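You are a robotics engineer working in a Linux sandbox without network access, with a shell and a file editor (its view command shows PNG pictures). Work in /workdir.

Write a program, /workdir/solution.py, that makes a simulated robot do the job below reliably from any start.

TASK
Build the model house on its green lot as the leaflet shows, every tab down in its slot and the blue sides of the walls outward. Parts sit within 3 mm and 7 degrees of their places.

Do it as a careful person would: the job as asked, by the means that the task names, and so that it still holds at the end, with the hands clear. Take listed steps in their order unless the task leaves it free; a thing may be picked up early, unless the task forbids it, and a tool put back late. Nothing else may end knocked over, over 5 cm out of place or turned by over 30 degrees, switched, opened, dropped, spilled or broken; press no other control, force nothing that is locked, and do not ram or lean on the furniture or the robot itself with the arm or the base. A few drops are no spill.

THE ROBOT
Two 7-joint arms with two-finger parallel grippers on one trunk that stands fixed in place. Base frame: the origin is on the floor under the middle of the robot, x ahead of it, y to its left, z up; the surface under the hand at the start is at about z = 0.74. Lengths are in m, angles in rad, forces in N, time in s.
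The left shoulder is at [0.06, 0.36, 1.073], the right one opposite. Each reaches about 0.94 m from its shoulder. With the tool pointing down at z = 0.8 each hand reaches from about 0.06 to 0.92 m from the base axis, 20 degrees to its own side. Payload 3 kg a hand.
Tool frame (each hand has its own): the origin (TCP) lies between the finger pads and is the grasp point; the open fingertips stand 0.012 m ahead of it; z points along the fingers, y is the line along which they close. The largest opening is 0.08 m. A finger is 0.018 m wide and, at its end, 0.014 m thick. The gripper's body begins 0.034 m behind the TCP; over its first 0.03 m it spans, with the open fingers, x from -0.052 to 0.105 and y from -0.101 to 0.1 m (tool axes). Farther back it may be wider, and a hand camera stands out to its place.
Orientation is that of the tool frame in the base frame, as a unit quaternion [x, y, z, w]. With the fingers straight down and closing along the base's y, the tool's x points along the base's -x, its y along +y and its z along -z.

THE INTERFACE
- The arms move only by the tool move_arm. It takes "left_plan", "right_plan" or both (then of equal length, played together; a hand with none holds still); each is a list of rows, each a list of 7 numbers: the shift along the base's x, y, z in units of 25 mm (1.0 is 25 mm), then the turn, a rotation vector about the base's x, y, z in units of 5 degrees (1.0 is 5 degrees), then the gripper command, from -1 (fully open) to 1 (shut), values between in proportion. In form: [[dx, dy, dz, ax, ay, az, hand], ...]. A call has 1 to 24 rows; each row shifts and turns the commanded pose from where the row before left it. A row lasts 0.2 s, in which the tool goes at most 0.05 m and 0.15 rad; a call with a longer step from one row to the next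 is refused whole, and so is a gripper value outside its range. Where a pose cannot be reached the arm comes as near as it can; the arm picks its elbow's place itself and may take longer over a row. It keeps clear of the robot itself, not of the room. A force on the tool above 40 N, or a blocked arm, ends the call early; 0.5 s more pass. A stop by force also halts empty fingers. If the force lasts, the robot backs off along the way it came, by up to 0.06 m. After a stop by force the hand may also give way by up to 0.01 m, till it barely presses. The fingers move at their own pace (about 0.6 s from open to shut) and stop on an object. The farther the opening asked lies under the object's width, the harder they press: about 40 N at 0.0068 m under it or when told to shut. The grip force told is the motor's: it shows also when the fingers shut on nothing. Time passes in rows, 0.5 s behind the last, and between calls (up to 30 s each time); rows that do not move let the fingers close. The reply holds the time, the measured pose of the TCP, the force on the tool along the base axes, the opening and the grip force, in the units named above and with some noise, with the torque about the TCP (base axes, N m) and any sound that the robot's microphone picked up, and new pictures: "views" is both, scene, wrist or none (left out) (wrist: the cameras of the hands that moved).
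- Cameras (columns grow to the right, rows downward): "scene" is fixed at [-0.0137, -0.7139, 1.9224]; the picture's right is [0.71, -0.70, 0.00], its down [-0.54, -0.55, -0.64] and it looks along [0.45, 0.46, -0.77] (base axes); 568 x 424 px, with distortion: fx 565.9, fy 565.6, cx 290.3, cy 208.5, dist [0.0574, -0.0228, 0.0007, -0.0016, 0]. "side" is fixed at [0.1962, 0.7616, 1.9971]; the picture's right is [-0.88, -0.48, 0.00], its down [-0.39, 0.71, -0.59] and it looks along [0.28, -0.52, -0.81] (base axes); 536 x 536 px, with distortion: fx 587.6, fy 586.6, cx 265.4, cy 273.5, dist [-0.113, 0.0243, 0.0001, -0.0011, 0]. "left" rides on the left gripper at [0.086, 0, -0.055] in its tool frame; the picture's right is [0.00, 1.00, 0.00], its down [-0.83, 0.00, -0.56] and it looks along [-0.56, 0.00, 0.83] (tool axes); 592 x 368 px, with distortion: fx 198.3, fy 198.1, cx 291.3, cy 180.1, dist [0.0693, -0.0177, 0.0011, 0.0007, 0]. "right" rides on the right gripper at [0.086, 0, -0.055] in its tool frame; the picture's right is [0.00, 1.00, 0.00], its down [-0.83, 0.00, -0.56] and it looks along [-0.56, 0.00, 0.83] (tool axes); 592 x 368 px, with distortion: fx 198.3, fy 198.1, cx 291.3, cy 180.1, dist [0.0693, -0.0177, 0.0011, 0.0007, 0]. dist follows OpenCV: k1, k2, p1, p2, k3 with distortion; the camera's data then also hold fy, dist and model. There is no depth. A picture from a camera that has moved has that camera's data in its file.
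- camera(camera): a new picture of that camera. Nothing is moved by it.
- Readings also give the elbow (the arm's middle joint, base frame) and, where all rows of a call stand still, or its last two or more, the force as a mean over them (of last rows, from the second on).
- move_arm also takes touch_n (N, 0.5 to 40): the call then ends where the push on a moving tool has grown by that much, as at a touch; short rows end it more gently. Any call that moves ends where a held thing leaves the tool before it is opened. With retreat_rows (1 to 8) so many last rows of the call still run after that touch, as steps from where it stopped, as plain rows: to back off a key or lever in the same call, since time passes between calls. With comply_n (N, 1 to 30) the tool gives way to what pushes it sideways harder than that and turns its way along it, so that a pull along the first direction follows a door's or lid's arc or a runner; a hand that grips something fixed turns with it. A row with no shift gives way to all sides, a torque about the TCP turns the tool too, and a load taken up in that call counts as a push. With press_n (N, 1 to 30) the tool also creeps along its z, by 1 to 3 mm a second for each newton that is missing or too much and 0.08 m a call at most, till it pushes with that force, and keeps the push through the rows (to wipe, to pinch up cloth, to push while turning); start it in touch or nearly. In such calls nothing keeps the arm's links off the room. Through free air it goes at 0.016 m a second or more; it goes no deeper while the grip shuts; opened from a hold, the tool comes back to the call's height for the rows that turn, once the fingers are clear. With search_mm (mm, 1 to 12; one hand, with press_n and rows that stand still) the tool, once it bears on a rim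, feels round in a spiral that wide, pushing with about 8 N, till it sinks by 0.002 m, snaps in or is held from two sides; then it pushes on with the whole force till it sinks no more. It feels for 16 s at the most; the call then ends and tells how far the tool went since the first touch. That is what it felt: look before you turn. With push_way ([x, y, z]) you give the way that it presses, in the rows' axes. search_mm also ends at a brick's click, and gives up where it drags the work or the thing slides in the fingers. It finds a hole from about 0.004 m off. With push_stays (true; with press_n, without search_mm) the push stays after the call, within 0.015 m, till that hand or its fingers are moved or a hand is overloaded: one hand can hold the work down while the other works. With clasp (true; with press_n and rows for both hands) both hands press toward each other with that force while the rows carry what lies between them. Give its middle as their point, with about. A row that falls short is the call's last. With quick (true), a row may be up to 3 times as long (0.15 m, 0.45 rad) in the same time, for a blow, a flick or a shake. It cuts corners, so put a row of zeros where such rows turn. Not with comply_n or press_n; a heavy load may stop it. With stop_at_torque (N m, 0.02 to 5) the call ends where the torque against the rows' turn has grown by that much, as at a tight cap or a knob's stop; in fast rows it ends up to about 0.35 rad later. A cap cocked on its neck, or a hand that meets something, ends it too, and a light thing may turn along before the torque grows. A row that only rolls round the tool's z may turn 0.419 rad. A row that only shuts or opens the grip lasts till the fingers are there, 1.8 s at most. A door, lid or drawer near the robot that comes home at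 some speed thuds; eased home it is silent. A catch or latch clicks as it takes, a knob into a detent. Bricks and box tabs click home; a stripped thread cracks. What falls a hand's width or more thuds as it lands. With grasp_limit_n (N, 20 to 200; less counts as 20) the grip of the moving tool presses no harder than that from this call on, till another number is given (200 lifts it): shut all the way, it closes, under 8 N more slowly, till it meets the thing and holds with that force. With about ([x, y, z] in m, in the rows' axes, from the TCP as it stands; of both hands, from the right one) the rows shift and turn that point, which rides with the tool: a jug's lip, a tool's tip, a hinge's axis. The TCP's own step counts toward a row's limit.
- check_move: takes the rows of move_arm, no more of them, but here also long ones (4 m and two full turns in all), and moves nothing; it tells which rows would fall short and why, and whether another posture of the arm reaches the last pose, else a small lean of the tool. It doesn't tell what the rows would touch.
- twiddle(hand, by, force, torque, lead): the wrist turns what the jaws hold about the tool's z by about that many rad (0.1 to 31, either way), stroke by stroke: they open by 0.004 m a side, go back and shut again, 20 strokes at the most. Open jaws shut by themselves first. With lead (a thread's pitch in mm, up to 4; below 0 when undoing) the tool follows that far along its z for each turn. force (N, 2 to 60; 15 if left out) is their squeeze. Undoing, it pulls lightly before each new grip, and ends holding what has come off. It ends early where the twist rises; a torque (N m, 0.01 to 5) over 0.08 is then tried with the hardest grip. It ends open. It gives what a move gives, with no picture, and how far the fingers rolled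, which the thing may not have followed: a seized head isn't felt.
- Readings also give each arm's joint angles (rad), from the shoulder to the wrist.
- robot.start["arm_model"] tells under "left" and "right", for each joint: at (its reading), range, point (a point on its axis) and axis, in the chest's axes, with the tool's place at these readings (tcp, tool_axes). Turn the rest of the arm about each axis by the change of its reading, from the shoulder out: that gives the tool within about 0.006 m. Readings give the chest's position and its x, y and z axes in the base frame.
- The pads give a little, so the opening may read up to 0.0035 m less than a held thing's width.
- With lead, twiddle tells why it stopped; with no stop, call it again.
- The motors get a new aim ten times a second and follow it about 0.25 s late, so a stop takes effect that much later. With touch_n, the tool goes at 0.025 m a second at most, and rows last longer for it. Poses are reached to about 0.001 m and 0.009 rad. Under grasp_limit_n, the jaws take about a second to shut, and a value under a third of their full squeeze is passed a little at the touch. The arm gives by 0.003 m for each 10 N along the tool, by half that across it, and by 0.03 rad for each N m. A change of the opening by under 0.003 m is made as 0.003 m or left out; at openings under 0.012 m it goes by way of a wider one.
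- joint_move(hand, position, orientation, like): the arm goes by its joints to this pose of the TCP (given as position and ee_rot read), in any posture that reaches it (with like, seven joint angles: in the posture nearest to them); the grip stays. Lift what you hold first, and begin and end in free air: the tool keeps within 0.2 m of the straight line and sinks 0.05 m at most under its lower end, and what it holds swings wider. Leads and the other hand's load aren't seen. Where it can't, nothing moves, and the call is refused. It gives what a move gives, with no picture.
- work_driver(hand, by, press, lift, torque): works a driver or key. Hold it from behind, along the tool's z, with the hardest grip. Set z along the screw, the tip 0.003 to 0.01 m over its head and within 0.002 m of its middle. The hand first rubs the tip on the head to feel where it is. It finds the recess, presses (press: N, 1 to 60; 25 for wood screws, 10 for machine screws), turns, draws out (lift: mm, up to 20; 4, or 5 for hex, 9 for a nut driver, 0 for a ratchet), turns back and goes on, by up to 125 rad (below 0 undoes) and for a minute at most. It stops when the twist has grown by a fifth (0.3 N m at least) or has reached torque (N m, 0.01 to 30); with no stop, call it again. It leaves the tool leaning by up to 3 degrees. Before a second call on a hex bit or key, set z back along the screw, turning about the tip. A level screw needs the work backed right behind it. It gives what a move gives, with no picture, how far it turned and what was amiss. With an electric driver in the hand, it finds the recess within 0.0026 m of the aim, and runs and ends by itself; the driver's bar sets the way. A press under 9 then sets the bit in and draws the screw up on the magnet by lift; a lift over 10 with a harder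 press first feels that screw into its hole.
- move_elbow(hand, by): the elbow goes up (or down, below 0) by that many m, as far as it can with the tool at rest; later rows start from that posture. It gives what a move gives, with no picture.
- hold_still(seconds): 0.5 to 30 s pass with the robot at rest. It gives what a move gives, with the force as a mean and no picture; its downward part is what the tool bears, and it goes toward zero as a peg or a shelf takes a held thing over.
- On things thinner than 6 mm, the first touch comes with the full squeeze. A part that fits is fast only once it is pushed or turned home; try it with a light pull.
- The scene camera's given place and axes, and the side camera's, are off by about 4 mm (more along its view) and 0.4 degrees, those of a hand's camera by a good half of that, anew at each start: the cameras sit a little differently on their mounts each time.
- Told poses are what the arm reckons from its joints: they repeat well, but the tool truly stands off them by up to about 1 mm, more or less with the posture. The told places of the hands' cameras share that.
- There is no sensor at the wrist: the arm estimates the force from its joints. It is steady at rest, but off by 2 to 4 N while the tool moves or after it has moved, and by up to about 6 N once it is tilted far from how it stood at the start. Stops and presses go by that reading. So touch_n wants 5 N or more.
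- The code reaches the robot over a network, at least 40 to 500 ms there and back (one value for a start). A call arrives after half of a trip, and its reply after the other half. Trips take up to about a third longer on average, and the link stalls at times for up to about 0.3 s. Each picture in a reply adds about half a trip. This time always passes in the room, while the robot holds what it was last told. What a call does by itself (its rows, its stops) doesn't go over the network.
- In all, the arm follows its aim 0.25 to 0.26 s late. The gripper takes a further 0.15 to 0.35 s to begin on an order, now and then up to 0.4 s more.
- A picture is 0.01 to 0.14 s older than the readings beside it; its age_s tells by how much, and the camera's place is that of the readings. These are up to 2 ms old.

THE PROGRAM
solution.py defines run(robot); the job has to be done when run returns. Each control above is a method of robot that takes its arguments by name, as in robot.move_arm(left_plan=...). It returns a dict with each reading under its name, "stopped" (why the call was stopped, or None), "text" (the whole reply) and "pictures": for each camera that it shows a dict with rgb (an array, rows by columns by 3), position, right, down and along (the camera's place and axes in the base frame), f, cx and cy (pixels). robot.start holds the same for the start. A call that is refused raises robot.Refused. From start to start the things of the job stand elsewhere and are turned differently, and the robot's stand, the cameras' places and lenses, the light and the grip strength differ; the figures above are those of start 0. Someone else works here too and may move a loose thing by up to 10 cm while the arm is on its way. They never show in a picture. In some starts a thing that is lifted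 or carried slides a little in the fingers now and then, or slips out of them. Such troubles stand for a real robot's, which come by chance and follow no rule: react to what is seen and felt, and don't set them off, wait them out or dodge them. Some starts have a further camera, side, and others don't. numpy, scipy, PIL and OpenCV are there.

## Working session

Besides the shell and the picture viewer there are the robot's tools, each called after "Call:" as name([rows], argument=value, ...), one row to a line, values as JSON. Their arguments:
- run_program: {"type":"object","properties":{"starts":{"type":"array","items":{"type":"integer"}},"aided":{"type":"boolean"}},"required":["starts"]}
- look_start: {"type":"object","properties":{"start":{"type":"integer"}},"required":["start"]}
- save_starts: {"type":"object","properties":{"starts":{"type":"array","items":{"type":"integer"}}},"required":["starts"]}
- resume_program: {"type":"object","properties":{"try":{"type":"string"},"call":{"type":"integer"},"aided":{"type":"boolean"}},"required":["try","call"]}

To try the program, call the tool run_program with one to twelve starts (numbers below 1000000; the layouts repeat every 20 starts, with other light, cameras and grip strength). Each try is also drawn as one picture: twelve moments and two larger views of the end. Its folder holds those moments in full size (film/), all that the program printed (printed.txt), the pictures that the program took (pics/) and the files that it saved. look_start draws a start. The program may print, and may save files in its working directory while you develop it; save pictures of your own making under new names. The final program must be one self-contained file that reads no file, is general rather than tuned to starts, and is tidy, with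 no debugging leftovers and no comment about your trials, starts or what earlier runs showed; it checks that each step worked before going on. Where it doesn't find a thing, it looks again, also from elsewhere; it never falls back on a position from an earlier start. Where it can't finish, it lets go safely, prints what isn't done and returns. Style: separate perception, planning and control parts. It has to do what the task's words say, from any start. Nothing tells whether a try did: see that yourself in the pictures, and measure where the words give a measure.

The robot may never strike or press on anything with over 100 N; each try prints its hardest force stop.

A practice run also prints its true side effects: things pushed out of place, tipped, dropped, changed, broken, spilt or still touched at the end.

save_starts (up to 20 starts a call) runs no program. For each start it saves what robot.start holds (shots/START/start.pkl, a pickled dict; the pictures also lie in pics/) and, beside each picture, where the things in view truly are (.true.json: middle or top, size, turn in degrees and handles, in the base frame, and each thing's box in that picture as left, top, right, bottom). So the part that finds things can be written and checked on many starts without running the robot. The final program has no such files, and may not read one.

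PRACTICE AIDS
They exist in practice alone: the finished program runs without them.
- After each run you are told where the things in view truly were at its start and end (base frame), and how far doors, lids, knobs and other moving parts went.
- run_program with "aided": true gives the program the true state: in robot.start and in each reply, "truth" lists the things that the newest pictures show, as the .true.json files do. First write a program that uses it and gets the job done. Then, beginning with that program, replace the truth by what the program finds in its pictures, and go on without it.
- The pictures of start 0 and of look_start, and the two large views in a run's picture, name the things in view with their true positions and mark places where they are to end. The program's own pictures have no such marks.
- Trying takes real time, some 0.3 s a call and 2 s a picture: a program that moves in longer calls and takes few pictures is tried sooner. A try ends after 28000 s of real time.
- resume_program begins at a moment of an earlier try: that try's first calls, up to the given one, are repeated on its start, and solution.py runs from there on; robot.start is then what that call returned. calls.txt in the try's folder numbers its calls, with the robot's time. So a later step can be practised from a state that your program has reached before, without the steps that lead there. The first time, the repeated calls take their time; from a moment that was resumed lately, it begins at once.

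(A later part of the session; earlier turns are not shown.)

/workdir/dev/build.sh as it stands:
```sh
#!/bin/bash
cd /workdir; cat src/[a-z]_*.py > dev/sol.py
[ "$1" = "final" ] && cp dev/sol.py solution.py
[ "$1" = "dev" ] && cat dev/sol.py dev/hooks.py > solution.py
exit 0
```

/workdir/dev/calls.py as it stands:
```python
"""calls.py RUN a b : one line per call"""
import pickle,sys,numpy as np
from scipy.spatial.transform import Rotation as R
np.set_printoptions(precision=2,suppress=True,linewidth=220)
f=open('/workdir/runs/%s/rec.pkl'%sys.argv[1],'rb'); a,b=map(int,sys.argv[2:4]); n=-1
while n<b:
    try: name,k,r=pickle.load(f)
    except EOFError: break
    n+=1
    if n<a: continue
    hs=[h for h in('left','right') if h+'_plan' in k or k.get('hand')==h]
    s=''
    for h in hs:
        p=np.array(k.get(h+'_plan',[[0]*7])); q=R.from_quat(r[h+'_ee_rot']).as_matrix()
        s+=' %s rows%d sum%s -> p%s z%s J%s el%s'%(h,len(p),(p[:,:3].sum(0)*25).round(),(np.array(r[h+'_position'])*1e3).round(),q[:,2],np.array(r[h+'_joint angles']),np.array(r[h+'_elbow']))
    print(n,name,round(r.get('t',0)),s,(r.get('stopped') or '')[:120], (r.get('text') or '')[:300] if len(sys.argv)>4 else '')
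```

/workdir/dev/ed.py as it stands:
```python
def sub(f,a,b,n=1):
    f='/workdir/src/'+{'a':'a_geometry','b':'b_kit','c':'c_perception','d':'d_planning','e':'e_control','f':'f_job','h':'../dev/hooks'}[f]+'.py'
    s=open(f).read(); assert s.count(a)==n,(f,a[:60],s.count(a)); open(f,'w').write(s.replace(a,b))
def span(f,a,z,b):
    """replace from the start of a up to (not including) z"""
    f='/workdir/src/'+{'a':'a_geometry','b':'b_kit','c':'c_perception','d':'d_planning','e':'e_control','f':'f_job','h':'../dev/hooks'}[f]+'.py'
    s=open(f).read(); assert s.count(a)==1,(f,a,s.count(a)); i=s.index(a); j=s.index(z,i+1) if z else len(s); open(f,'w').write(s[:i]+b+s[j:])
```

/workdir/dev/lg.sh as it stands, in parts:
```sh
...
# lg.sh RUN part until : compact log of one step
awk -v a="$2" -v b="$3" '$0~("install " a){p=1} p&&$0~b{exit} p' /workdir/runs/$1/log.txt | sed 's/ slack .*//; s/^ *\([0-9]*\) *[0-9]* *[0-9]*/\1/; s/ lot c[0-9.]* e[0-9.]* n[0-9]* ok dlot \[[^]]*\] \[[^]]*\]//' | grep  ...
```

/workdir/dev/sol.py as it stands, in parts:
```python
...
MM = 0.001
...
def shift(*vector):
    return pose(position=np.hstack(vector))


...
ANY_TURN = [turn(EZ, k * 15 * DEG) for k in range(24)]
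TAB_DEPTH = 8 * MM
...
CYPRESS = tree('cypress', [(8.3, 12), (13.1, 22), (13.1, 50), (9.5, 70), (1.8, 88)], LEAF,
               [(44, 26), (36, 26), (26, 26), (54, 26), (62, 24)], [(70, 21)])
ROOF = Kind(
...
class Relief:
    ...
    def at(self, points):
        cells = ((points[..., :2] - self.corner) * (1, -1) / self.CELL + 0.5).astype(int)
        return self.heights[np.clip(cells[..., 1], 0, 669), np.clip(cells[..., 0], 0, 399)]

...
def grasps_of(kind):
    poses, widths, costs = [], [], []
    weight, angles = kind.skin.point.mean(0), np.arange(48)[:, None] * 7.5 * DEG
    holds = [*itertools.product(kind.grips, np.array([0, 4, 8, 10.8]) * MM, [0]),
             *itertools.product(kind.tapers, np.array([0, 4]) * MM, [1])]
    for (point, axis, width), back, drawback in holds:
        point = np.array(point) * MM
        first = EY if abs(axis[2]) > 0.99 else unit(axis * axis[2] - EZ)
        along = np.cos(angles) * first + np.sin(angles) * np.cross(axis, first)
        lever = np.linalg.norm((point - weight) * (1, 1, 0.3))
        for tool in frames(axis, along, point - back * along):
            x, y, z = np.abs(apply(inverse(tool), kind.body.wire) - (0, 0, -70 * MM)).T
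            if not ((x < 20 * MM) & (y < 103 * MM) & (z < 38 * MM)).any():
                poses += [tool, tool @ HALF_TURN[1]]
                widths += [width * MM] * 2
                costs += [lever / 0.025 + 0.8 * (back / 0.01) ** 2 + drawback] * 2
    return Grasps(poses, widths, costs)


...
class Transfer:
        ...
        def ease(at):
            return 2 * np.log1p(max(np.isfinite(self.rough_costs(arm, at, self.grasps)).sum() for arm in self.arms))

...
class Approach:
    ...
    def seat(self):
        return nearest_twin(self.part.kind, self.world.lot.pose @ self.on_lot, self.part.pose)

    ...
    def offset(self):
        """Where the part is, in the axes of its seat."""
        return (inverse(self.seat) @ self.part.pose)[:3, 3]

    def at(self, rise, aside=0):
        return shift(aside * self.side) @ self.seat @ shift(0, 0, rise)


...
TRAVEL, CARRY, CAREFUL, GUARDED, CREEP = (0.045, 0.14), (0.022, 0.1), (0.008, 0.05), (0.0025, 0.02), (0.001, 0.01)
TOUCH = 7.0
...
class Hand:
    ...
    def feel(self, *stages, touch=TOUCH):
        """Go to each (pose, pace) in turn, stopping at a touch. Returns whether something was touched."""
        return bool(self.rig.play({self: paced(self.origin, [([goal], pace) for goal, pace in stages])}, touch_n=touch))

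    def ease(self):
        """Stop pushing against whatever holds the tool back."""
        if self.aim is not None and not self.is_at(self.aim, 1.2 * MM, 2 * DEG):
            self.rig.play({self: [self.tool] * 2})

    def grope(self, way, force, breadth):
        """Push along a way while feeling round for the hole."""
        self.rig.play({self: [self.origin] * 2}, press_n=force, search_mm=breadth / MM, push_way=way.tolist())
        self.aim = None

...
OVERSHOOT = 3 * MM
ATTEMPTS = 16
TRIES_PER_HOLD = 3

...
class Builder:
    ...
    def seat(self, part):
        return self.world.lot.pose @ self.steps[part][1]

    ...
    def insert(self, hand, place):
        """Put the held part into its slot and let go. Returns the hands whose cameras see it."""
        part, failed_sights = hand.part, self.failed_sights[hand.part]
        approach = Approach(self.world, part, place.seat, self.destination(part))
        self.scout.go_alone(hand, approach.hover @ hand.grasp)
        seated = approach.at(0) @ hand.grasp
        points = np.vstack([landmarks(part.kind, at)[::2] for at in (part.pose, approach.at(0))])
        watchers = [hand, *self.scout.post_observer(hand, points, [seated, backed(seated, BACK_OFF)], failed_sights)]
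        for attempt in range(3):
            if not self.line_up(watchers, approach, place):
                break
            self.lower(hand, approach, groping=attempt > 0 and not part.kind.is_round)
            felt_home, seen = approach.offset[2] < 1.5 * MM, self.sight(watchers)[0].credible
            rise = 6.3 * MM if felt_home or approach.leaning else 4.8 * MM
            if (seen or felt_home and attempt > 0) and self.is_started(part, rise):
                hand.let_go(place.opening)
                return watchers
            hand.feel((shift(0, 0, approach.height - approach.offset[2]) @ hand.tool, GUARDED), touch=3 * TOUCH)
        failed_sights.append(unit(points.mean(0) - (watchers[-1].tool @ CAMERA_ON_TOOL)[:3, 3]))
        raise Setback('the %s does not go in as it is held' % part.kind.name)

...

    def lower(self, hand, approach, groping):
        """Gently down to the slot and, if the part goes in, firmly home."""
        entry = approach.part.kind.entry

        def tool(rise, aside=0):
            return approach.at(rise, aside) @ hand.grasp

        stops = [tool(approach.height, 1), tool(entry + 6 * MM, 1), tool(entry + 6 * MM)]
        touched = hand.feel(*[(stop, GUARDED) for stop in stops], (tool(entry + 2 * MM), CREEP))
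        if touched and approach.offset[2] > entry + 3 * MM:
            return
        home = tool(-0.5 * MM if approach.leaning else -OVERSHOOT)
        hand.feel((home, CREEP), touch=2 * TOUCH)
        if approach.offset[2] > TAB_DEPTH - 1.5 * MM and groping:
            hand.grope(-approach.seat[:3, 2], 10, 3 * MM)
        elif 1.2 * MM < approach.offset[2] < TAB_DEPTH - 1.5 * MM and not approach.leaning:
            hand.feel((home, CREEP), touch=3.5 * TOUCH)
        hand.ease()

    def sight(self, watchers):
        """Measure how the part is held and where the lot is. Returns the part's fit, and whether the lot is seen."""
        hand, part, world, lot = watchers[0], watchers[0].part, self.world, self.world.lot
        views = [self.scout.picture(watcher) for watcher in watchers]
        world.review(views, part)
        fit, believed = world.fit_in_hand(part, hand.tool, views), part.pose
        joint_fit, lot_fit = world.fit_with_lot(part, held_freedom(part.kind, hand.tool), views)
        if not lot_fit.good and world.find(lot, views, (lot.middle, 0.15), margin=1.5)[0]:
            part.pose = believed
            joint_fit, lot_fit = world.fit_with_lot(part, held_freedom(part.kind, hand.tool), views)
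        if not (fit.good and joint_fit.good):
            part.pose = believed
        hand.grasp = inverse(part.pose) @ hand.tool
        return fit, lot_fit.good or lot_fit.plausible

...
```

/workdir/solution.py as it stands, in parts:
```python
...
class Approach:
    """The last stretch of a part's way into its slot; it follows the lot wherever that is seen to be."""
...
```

```bash
cd /workdir/dev && python - <<'E'
from ed import *
sub('b','(54, 26), (62, 24)], [(70, 21)])','(54, 26)], [(62, 25), (66, 24), (70, 22)])')
sub('d','np.array([0, 4]) * MM, [1])]','np.array([0, 4]) * MM, [0.5])]')
span('f','''    def lower(self, hand, approach, groping):''','''    def sight(self''','''    def lower(self, hand, approach, searching):
        """Gently down to the slot and, if the part goes in, firmly home; it may feel round for a slot it has missed."""
        kind = approach.part.kind

        def tool(rise, aside=0):
            return approach.at(rise, aside) @ hand.grasp

        def has_missed():
            return approach.offset[2] > TAB_DEPTH - 1.5 * MM

        stops = [tool(approach.height, 1), tool(kind.entry + 6 * MM, 1), tool(kind.entry + 6 * MM)]
        poised, home = tool(kind.entry + 2 * MM), tool(-0.5 * MM if approach.leaning else -OVERSHOOT)
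        if hand.feel(*[(stop, GUARDED) for stop in stops], (poised, CREEP)) and approach.offset[2] > kind.entry + 3 * MM:
            return
        hand.feel((home, CREEP), touch=2 * TOUCH)
        if searching and has_missed() and not kind.is_round:
            hand.grope(-approach.seat[:3, 2], 10, 3 * MM)
        for beside in PECKS if searching and kind.is_round else ():
            if has_missed():
                hand.feel((shift(0, 0, 2 * MM) @ hand.tool, CREEP))
                hand.feel((beside @ poised, CREEP), (beside @ home, CREEP), touch=1.5 * TOUCH)
        if approach.offset[2] > 1.2 * MM and not has_missed() and not approach.leaning:
            hand.feel((shift(0, 0, -approach.offset[2] - OVERSHOOT) @ hand.tool, CREEP), touch=3.5 * TOUCH)
        hand.ease()

''')
sub('f','groping=attempt > 0 and not part.kind.is_round)','searching=attempt > 0)')
sub('f','''ATTEMPTS = 16
''','''PECKS = [shift(2.2 * MM * spin[:3, 0]) for spin in ANY_TURN[::4]]
ATTEMPTS = 16
''')
E
./build.sh; (python scan.py 0 20 "[11,12]" > /tmp/a.txt 2>&1 & python scan.py 20 48 "[11,12]" > /tmp/b.txt 2>&1; wait; cat /tmp/a.txt /tmp/b.txt | cut -d']' -f2- | paste - -)
```

```text
 12 cyp:H2[z58 y1 t15] cyp:H2[z58 y1 t15] 9s	 -81 cyp:H0[z66 y0 t0] cyp:2[z44 y8 t45] 7s
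 162 cyp:H1[z70 y0 t8] cyp:H2[z62 y1 t8] 8s	 152 cyp:H0[z70 y0 t0] cyp:H2[z58 y1 t8] 9s
 -176 cyp:H1[z66 y0 t8] cyp:H2[z58 y1 t8] 7s	 169 cyp:NONE(shove) cyp:H2[z70 y0 t23] 11s
 -90 cyp:3[z49 y9 t60] cyp:H0[z70 y0 t0] 6s	 -177 cyp:H1[z58 y0 t0] cyp:H0[z70 y0 t0] 6s
 -93 cyp:H0[z58 y1 t8] cyp:3[z41 y9 t60] 5s	 176 cyp:H2[z66 y0 t23] cyp:H1[z70 y0 t15] 5s
 1 cyp:H1[z58 y1 t8] cyp:H3[z58 y1 t15] 6s	 10 cyp:4[z41 y9 t60] cyp:H2[z58 y1 t8] 6s
 -87 cyp:H0[z58 y1 t8] cyp:H2[z58 y2 t23] 10s	 178 cyp:H1[z58 y0 t0] cyp:H2[z58 y1 t8] 7s
 -97 cyp:H0[z58 y1 t8] cyp:3[z41 y9 t60] 3s	 -16 cyp:NONE(shove) cyp:H0[z70 y0 t8] 9s
 -179 cyp:H1[z74 y2 t22] cyp:H2[z70 y0 t23] 5s	 174 cyp:H1[z74 y2 t22] cyp:H2[z70 y0 t23] 5s
 -89 cyp:H0[z62 y0 t0] cyp:3[z41 y9 t60] 6s	 -166 cyp:H1[z74 y2 t22] cyp:NONE(shove) 11s
 171 cyp:H1[z74 y1 t15] cyp:H1[z66 y0 t15] 7s	 164 cyp:H2[z58 y1 t8] cyp:H2[z70 y0 t23] 6s
 -84 cyp:H0[z70 y0 t0] cyp:H2[z58 y1 t8] 10s	 -4 cyp:3[z41 y9 t60] cyp:H0[z74 y1 t8] 7s
 -81 cyp:H1[z58 y0 t0] cyp:H1[z62 y1 t8] 9s	 -5 cyp:4[z41 y9 t60] cyp:H2[z58 y1 t8] 5s
 174 cyp:H1[z62 y1 t8] cyp:H0[z70 y0 t8] 7s	 162 cyp:H1[z58 y0 t0] cyp:HH2[z58 y1 t8] 11s
 18 cyp:4[z40 y7 t60] cyp:H2[z58 y1 t15] 5s	 -9 cyp:3[z41 y9 t60] cyp:H2[z58 y1 t8] 5s
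 -165 cyp:H2[z74 y2 t22] cyp:H2[z66 y0 t15] 5s	 -108 cyp:3[z31 y9 t60] cyp:3[z41 y9 t60] 2s
 -7 cyp:H1[z58 y1 t8] cyp:4[z40 y7 t60] 5s	 172 cyp:H0[z66 y0 t0] cyp:H2[z58 y1 t8] 8s
 5 cyp:4[z41 y9 t60] cyp:H1[z70 y0 t15] 5s	 -72 cyp:H0[z66 y0 t0] cyp:H2[z58 y1 t8] 10s
 -165 cyp:H1[z74 y2 t22] cyp:H1[z70 y0 t15] 5s	 8 cyp:4[z49 y9 t60] cyp:H0[z74 y1 t8] 5s
 -175 cyp:H1[z66 y0 t8] cyp:H2[z58 y1 t8] 6s	 -180 cyp:H2[z66 y0 t23] cyp:H1[z74 y1 t15] 5s
 174 cyp:H1[z66 y0 t15] cyp:HH2[z70 y0 t23] 15s	 -4 cyp:H0[z62 y0 t0] cyp:H2[z58 y1 t8] 8s
 169 cyp:NONE(shove) cyp:HH2[z70 y0 t23] 16s	 -15 cyp:H1[z74 y1 t15] cyp:4[z49 y9 t60] 5s
 -178 cyp:H0[z70 y0 t8] cyp:H2[z58 y1 t8] 8s	 -176 cyp:H1[z74 y2 t23] cyp:H1[z70 y0 t15] 7s
 -7 cyp:H1[z58 y1 t8] cyp:4[z72 y3 t60] 6s	 164 cyp:H1[z58 y1 t8] cyp:H2[z70 y2 t22] 7s
```

```bash
cd /workdir/dev && timeout 550 python see.py 018_start114 2.5 200 200 held 394 404 426 457 | tail -1
```

```text
calls 609 sim 1259 cpu 153
```

View /workdir/v/a.png

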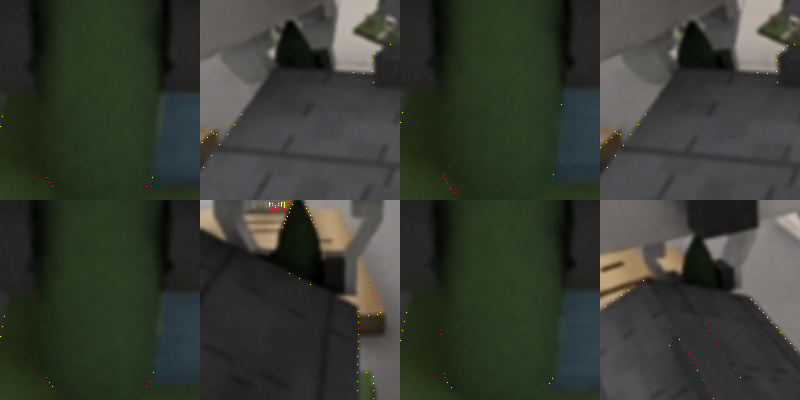

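```bash
cd /workdir/dev && python calls.py 018_start114 380 384 | cut -c1-60; python resume.py 018_start114 383 2
```

```text
380 move_arm 790  left rows1 sum[0. 0. 0.] -> p[ 583. -221. 
381 move_arm 792  right rows1 sum[0. 0. 0.] -> p[ 600. -240.
382 move_arm 794  right rows7 sum[ 27. -37.   1.] -> p[ 626.
383 move_arm 799  right rows18 sum[-267. -223.  210.] -> p[ 
384 move_arm 804  left rows24 sum[199. 403.  25.] -> p[782. 
placed 11
```

Call:
resume_program(try="018_start114", call=383)

```text
start 114: the program ran to its end; ended at 943 s after 66 calls; force stops 0; side effects: none; picture: runs/019_start114/film.png
truly, at the start (base frame, m): model lot middle [0.696, 0.054, 0.751], turned -97.0 degrees; notched hall wall middle [0.749, 0.281, 0.778], turned 2.0 degrees; cross wall middle [0.748, 0.315, 0.778], turned 2.0 degrees; cross wall middle [0.747, 0.349, 0.778], turned 2.0 degrees; window wall middle [0.746, 0.383, 0.779], turned 2.0 degrees; door wall middle [0.745, 0.417, 0.779], turned 2.0 degrees; gable wall middle [0.744, 0.451, 0.793], turned 2.0 degrees; gable wall middle [0.743, 0.485, 0.793], turned 2.0 degrees; picket fence middle [0.742, 0.519, 0.764], turned 2.0 degrees; model chimney middle [0.68, -0.153, 0.804], turned -89.0 degrees; model porch middle [0.491, -0.128, 0.766], turned 97.0 degrees; model cypress middle [0.602, -0.263, 0.753], turned -117.0 degrees; model cypress middle [0.629, -0.351, 0.753], turned 29.0 degrees; model cherry tree middle [0.821, -0.412, 0.774], turned 168.0 degrees; model yard sign middle [0.563, -0.412, 0.768], turned 116.0 degrees; model roof middle [0.879, -0.284, 0.764], turned -172.0 degrees
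truly, at the end (base frame, m): model lot middle [0.696, 0.054, 0.751], turned -97.0 degrees; notched hall wall middle [0.727, 0.06, 0.783], turned -97.0 degrees; cross wall middle [0.731, 0.092, 0.783], turned -7.0 degrees; cross wall middle [0.723, 0.029, 0.783], turned 173.0 degrees; window wall middle [0.779, 0.054, 0.785], turned 83.0 degrees; door wall middle [0.676, 0.067, 0.785], turned -97.0 degrees; gable wall middle [0.738, 0.147, 0.798], turned 173.0 degrees; gable wall middle [0.717, -0.026, 0.798], turned -7.0 degrees; picket fence middle [0.742, 0.519, 0.764], turned 2.0 degrees; model chimney middle [0.715, -0.04, 0.809], turned -97.0 degrees; model porch middle [0.664, 0.103, 0.78], turned -97.0 degrees; model cypress middle [0.734, 0.178, 0.801], turned -1.0 degrees; model cypress middle [0.781, 0.172, 0.801], turned -42.0 degrees; model cherry tree middle [0.622, -0.057, 0.787], turned -170.0 degrees; model yard sign middle [0.563, -0.412, 0.768], turned 116.0 degrees; model roof middle [0.728, 0.059, 0.836], turned -97.0 degrees
not done: sign, fence
calls 66 sim 943 cpu 16
```

```bash
cd /workdir && sed 's/ slack .*//; s/ lot c[0-9.]* e[0-9.]* n[0-9]* ok dlot \[[^]]*\] \[[^]]*\]//' runs/019_start114/log.txt | grep -v "raise_elbow" | cut -c1-140 | head -50
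```

```text
   1   800    2 install cypress
   1   800    2  place left tilt7 k9 c0.4
   1   800    2  insert left
   6   816    3   post_observer d(tool) [204. 242. 111.]
   8   816    4   fit_in_hand c2.8 e0.75 n6104 ok in tool [ 1.4  0.2 -0.1] [-0.2  1.   0. ] 
   8   816    5   fit_with_lot part c2.8 e0.75 n6135 ok seat [ 8.1  8.1 23. ] [ 0.9 -1.1  0. ]
   8   816    5   lower left
   9   823    5    feel left - left [-0.6  0.2  0.3] [ 0.1  0.1 -0. ] F[ 0.2 -0.4 -0.2] w24.4
  10   826    5    feel left - left [-0.   0.4  3.1] [ 0.  -0.  -0.2] F[-1.   1.8  6.5] w24.4
  13   828    6   fit_in_hand c2.7 e0.75 n6148 ok in tool [ 1.4 -0.1 -0.3] [ 0.1  1.  -0. ] 
  13   828    6   fit_with_lot part c2.7 e0.76 n6199 ok seat [1.3 1.2 0.5] [ 0.9 -0.7  0. ]
  17   833    7  fit_with_lot part c2.6 e0.73 n3042 ok seat [ 0.4  0.2 -0.2] [0.1 0.1 0. ]
  17   833    7 install cypress
  17   833    7  locate cypress
  20   845    7   unwind right 0.18->0.11 [ 0.1 -0.8 -0.4  2.6 -0.3  1.3 -0.2]
  29   862    8   search cypress v2 c2.6 e0.84 n3728 ok at [ 602. -263.  752.] z[-89.  45.  -1.] 
  29   862   10  pick left tilt31 g[ 4.7  8.1 41.4] o35
  29   862   10  pick_up cypress
  34   876   10   confirm True c2.5 e0.80 n2316 ok [ 0.3 -0.   0.1] [ 0.   0.  -0.1] 
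  35   880   10   feel left - left [-0.1 -0.4 -0.6] [-0.1 -0.2 -0. ] F[-0.4 -0.8  1.1] w35.2
  36   882   10   feel left - left [0.3 0.2 0.1] [ 0.   0.1 -0. ] F[ 0.  -1.   0.7] w35.2
  37   883   10   take w24.6 F[ 0.1 -0.9  0.9]
  38   885   10   feel left - left [-0.1  0.1  0.5] [0. 0. 0.] F[-0.4 -0.9 -0.8] w24.6
  38   885   10  place left tilt60 k8 c2.9
  38   885   10  insert left
  42   901   10   post_observer d(tool) [-187. -212.    9.]
  44   901   11   fit_in_hand c2.7 e0.55 n2832 BAD in tool [-0.3 -0.1 -0. ] [ 0.  -0.1  0.2] 
  44   901   11   fit_with_lot part c2.7 e0.57 n2836 ok seat [ 3.5  7.2 20.2] [-0.1 -0.2 -0. ]
  44   901   11   lower left
  45   907   11    feel left - left [-0.3 -0.1 -0.6] [ 0.1 -0.2 -0. ] F[ 0.8 -1.7  0.7] w24.6
  46   910   11    feel left - left [-0.2  0.   2.8] [-0.3  0.3  0.1] F[-2.9 -2.   7.9] w24.6
  49   911   12   fit_in_hand c2.8 e0.45 n2581 BAD in tool [-0.  -0.1  0.3] [0.1 0.2 0.1] 
  49   911   13   fit_with_lot part c2.9 e0.53 n2583 BAD seat [-0.3  0.  -0.4] [-0.1  0.2  0. ]
  50   915   13   feel left - left [-0.2 -0.4 -1.8] [0. 0. 0.] F[ 0.1 -1.6 -1.2] w24.6
  52   915   13   fit_in_hand c2.7 e0.69 n2739 ok in tool [-0.3 -0.  -0.2] [-0.  -0.3  0. ] 
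  52   915   14   fit_with_lot part c2.7 e0.71 n2744 ok seat [-0.6 -0.2 20.4] [-0.1  0.1 -0. ]
  53   918   14   feel left - left [-0.1 -0.2 -0.9] [-0.1  0.  -0. ] F[-1.3 -2.9  0.4] w24.6
  55   918   15   fit_in_hand c2.6 e0.56 n2825 BAD in tool [-0.4 -0.  -0.1] [-0.  -0.   0.1] 
  55   918   15   fit_with_lot part c2.7 e0.55 n2821 BAD seat [ 3.8  6.8 21.1] [-0.3  0.2 -0. ]
  55   918   15   lower left
  56   924   15    feel left - left [-0.5 -0.1 -0.3] [-0.1 -0.  -0. ] F[ 0.2 -1.7  0.9] w24.6
  57   927   15    feel left - left [-0.2  0.2  2.4] [-0.2  0.1  0. ] F[-2.2 -1.2  8.4] w24.6
  60   928   16   fit_in_hand c2.8 e0.51 n2612 BAD in tool [ 0.1 -0.1  0.3] [0.  0.1 0.1] 
  60   928   16   fit_with_lot part c2.8 e0.51 n2599 BAD seat [ 0.3 -0.1 -0.6] [ 0.  -0.1  0. ]
  64   933   16  fit_with_lot part c2.4 e0.78 n3005 ok seat [0.1 0.  0.7] [ 0.2  0.2 -0. ]
  64   933   16 withdraw
  66   943   16 SAY not done: sign, fence
```

```bash
cd /workdir/dev && cat >> ../solution.py <<'E'
_at = Approach.at
Approach.at = lambda s, rise, aside=0: shift(-2.4 * MM, 1.9 * MM, 0) @ _at(s, rise, aside)
E
```

```text
(no output)
```

Call:
resume_program(try="018_start114", call=383)

```text
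start 114: the program ran to its end; ended at 968 s after 79 calls; force stops 0; side effects: none; picture: runs/020_start114/film.png
truly, at the start (base frame, m): model lot middle [0.696, 0.054, 0.751], turned -97.0 degrees; notched hall wall middle [0.749, 0.281, 0.778], turned 2.0 degrees; cross wall middle [0.748, 0.315, 0.778], turned 2.0 degrees; cross wall middle [0.747, 0.349, 0.778], turned 2.0 degrees; window wall middle [0.746, 0.383, 0.779], turned 2.0 degrees; door wall middle [0.745, 0.417, 0.779], turned 2.0 degrees; gable wall middle [0.744, 0.451, 0.793], turned 2.0 degrees; gable wall middle [0.743, 0.485, 0.793], turned 2.0 degrees; picket fence middle [0.742, 0.519, 0.764], turned 2.0 degrees; model chimney middle [0.68, -0.153, 0.804], turned -89.0 degrees; model porch middle [0.491, -0.128, 0.766], turned 97.0 degrees; model cypress middle [0.602, -0.263, 0.753], turned -117.0 degrees; model cypress middle [0.629, -0.351, 0.753], turned 29.0 degrees; model cherry tree middle [0.821, -0.412, 0.774], turned 168.0 degrees; model yard sign middle [0.563, -0.412, 0.768], turned 116.0 degrees; model roof middle [0.879, -0.284, 0.764], turned -172.0 degrees
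truly, at the end (base frame, m): model lot middle [0.696, 0.054, 0.751], turned -97.0 degrees; door wall middle [0.676, 0.067, 0.785], turned -97.0 degrees; gable wall middle [0.738, 0.147, 0.798], turned 173.0 degrees; gable wall middle [0.717, -0.026, 0.798], turned -7.0 degrees; picket fence middle [0.742, 0.519, 0.764], turned 2.0 degrees; model chimney middle [0.715, -0.04, 0.809], turned -97.0 degrees; model porch middle [0.664, 0.103, 0.78], turned -97.0 degrees; model cypress middle [0.734, 0.179, 0.801], turned -11.0 degrees; model cypress middle [0.781, 0.173, 0.801], turned -41.0 degrees; model cherry tree middle [0.622, -0.057, 0.787], turned -170.0 degrees; model yard sign middle [0.563, -0.412, 0.768], turned 116.0 degrees; model roof middle [0.728, 0.059, 0.836], turned -97.0 degrees
not done: sign, fence
calls 79 sim 968 cpu 17
```

```bash
cd /workdir && sed 's/ slack .*//; s/ lot c[0-9.]* e[0-9.]* n[0-9]* ok dlot \[[^]]*\] \[[^]]*\]//; s/^ *\([0-9]*\) *[0-9]* *[0-9]*/\1/' runs/020_start114/log.txt | grep -v "raise_elbow\|feel left - .* F\[ *-*[0-2]\.[0-9]* *-*[0-2]\.[0-9]* *-*[0-2]\.[0-9 ]*\]" | cut -c1-120 | head -70
```

```text
1 install cypress
1  place left tilt7 k9 c0.4
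1  insert left
6   post_observer d(tool) [201. 245. 112.]
8   fit_in_hand c2.8 e0.76 n6121 ok in tool [ 1.8  0.1 -0.1] [-0.2  1.2  0. ] 
8   fit_with_lot part c2.8 e0.77 n6149 ok seat [ 8.4  8.2 23.4] [ 1.  -1.2 -0. ]
8   lower left
10    feel left TOUCH left [ 0.2  0.1 11.1] [-0.2 -0.1 -0. ] F[ 0.6 -0.4  0.7] w24.4
12   fit_in_hand c2.8 e0.65 n6094 ok in tool [-0.1 -0.  -0.2] [ 0.2  0.  -0. ] 
12   fit_with_lot part c2.8 e0.67 n6101 ok seat [-0.5  2.6  8.4] [-0.   0.1 -0. ]
15   fit_in_hand c2.8 e0.76 n6138 ok in tool [-0.3 -0.  -0.3] [-0.  -0.1  0. ] 
15   fit_with_lot part c2.8 e0.77 n6144 ok seat [-0.6  2.  21.6] [-0.1  0.1 -0. ]
18   fit_in_hand c2.8 e0.68 n6134 ok in tool [0.1 0.2 0.1] [-0.1  0.2 -0. ] 
18   fit_with_lot part c2.8 e0.75 n6138 ok seat [ 5.2  9.6 21.8] [ 0.1 -0.1  0. ]
18   lower left
20    feel left TOUCH left [ 0.3 -0.1 11.4] [ 0.1 -0.   0. ] F[0.3 0.  0.6] w24.4
22    feel left - left [0.4 0.1 3.2] [-0.1 -0.2 -0.1] F[ 1.9 -0.4  6.3] w24.4
25   fit_in_hand c2.7 e0.72 n6106 ok in tool [ 0.1 -0.2 -0. ] [ 0.1  0.1 -0. ] 
25   fit_with_lot part c2.8 e0.75 n6125 ok seat [1.5 1.3 0.5] [0.1 0.  0. ]
29  fit_with_lot part c2.6 e0.72 n3000 ok seat [-0.   0.  -0.5] [-0.1  0.2 -0. ]
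29 install cypress
29  locate cypress
32   unwind right 0.18->0.11 [ 0.1 -0.8 -0.4  2.6 -0.3  1.3 -0.1]
40   search cypress v2 c2.6 e0.83 n3743 ok at [ 602. -263.  752.] z[-89.  46.   0.] 
40  pick left tilt30 g[ 2.4  9.  41.4] o35
40  pick_up cypress
45   confirm True c2.6 e0.82 n2301 ok [ 0.1 -0.1  0.1] [-0. -0.  0.] 
48   take w24.6 F[-0.4 -1.3  0.4]
49  place left tilt60 k7 c2.9
49  insert left
53   post_observer d(tool) [-158. -180.    8.]
55   fit_in_hand c2.5 e0.64 n3178 ok in tool [ 0.1 -0.1  0.2] [0.  0.1 0.1] 
55   fit_with_lot part c2.5 e0.70 n3181 ok seat [ 1.5  7.9 21.8] [-0.   0.1  0. ]
55   lower left
57    feel left TOUCH left [ 0.2 -0.3 11.6] [-0.4  0.2 -0.1] F[0.9 0.  1.1] w24.6
59   fit_in_hand c2.5 e0.55 n2993 BAD in tool [-0.3  0.2 -0.5] [-0.2 -0.5 -0.1] 
59   fit_with_lot part c2.6 e0.65 n2966 ok seat [-2.3  2.5  8.8] [0.  0.5 0. ]
62   fit_in_hand c2.5 e0.63 n3146 ok in tool [-0.2 -0.1 -0.2] [0.  0.  0.2] 
62   fit_with_lot part c2.5 e0.71 n3143 ok seat [-2.4  2.1 22.3] [ 0.1 -0.3  0. ]
65   fit_in_hand c2.5 e0.69 n3167 ok in tool [-0.5  0.1 -0.5] [-0.1 -0.2  0.1] 
65   fit_with_lot part c2.6 e0.72 n3194 ok seat [-0.1 10.6 21.7] [ 0.  -0.3 -0. ]
65   lower left
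67    feel left TOUCH left [ 0.3  0.3 11.9] [ 0.2  0.2 -0.1] F[ 0.6 -0.6 -0.3] w24.6
69    feel left TOUCH left [-0.2 -1.1  4.1] [-0.5 -0.   0.4] F[ 1.3 -1.2  1.1] w24.6
70    feel left - left [0.1 0.  4.1] [-0.1  0.1 -0. ] F[-1.3 -0.5  9.7] w24.6
73   fit_in_hand c2.7 e0.56 n2847 BAD in tool [-0.8 -0.  -0.2] [-0.  -0.4  0.2] 
73   fit_with_lot part c2.7 e0.61 n2808 ok seat [0.1 0.6 0.5] [-0.2 -0.3  0. ]
77  fit_with_lot part c2.4 e0.79 n3507 ok seat [-0.1  0.6  0.1] [0.  0.1 0. ]
77 withdraw
79 SAY not done: sign, fence
```

```bash
cd /workdir; cat dev/build.sh; wc -l src/*; ls; ls runs 2>/dev/null | tail
```

```text
#!/bin/bash
cd /workdir; cat src/[a-z]_*.py > dev/sol.py
[ "$1" = "final" ] && cp dev/sol.py solution.py
[ "$1" = "dev" ] && cat dev/sol.py dev/hooks.py > solution.py
exit 0
   210 src/a_geometry.py
   327 src/b_kit.py
   800 src/c_perception.py
   762 src/d_planning.py
   200 src/e_control.py
   513 src/f_job.py
  2812 total
dev
pics
runs
shots
solution.py
src
start0
v
018_start111
018_start112
018_start113
018_start114
018_start115
018_start118
018_start119
018_start122
019_start114
020_start114
```

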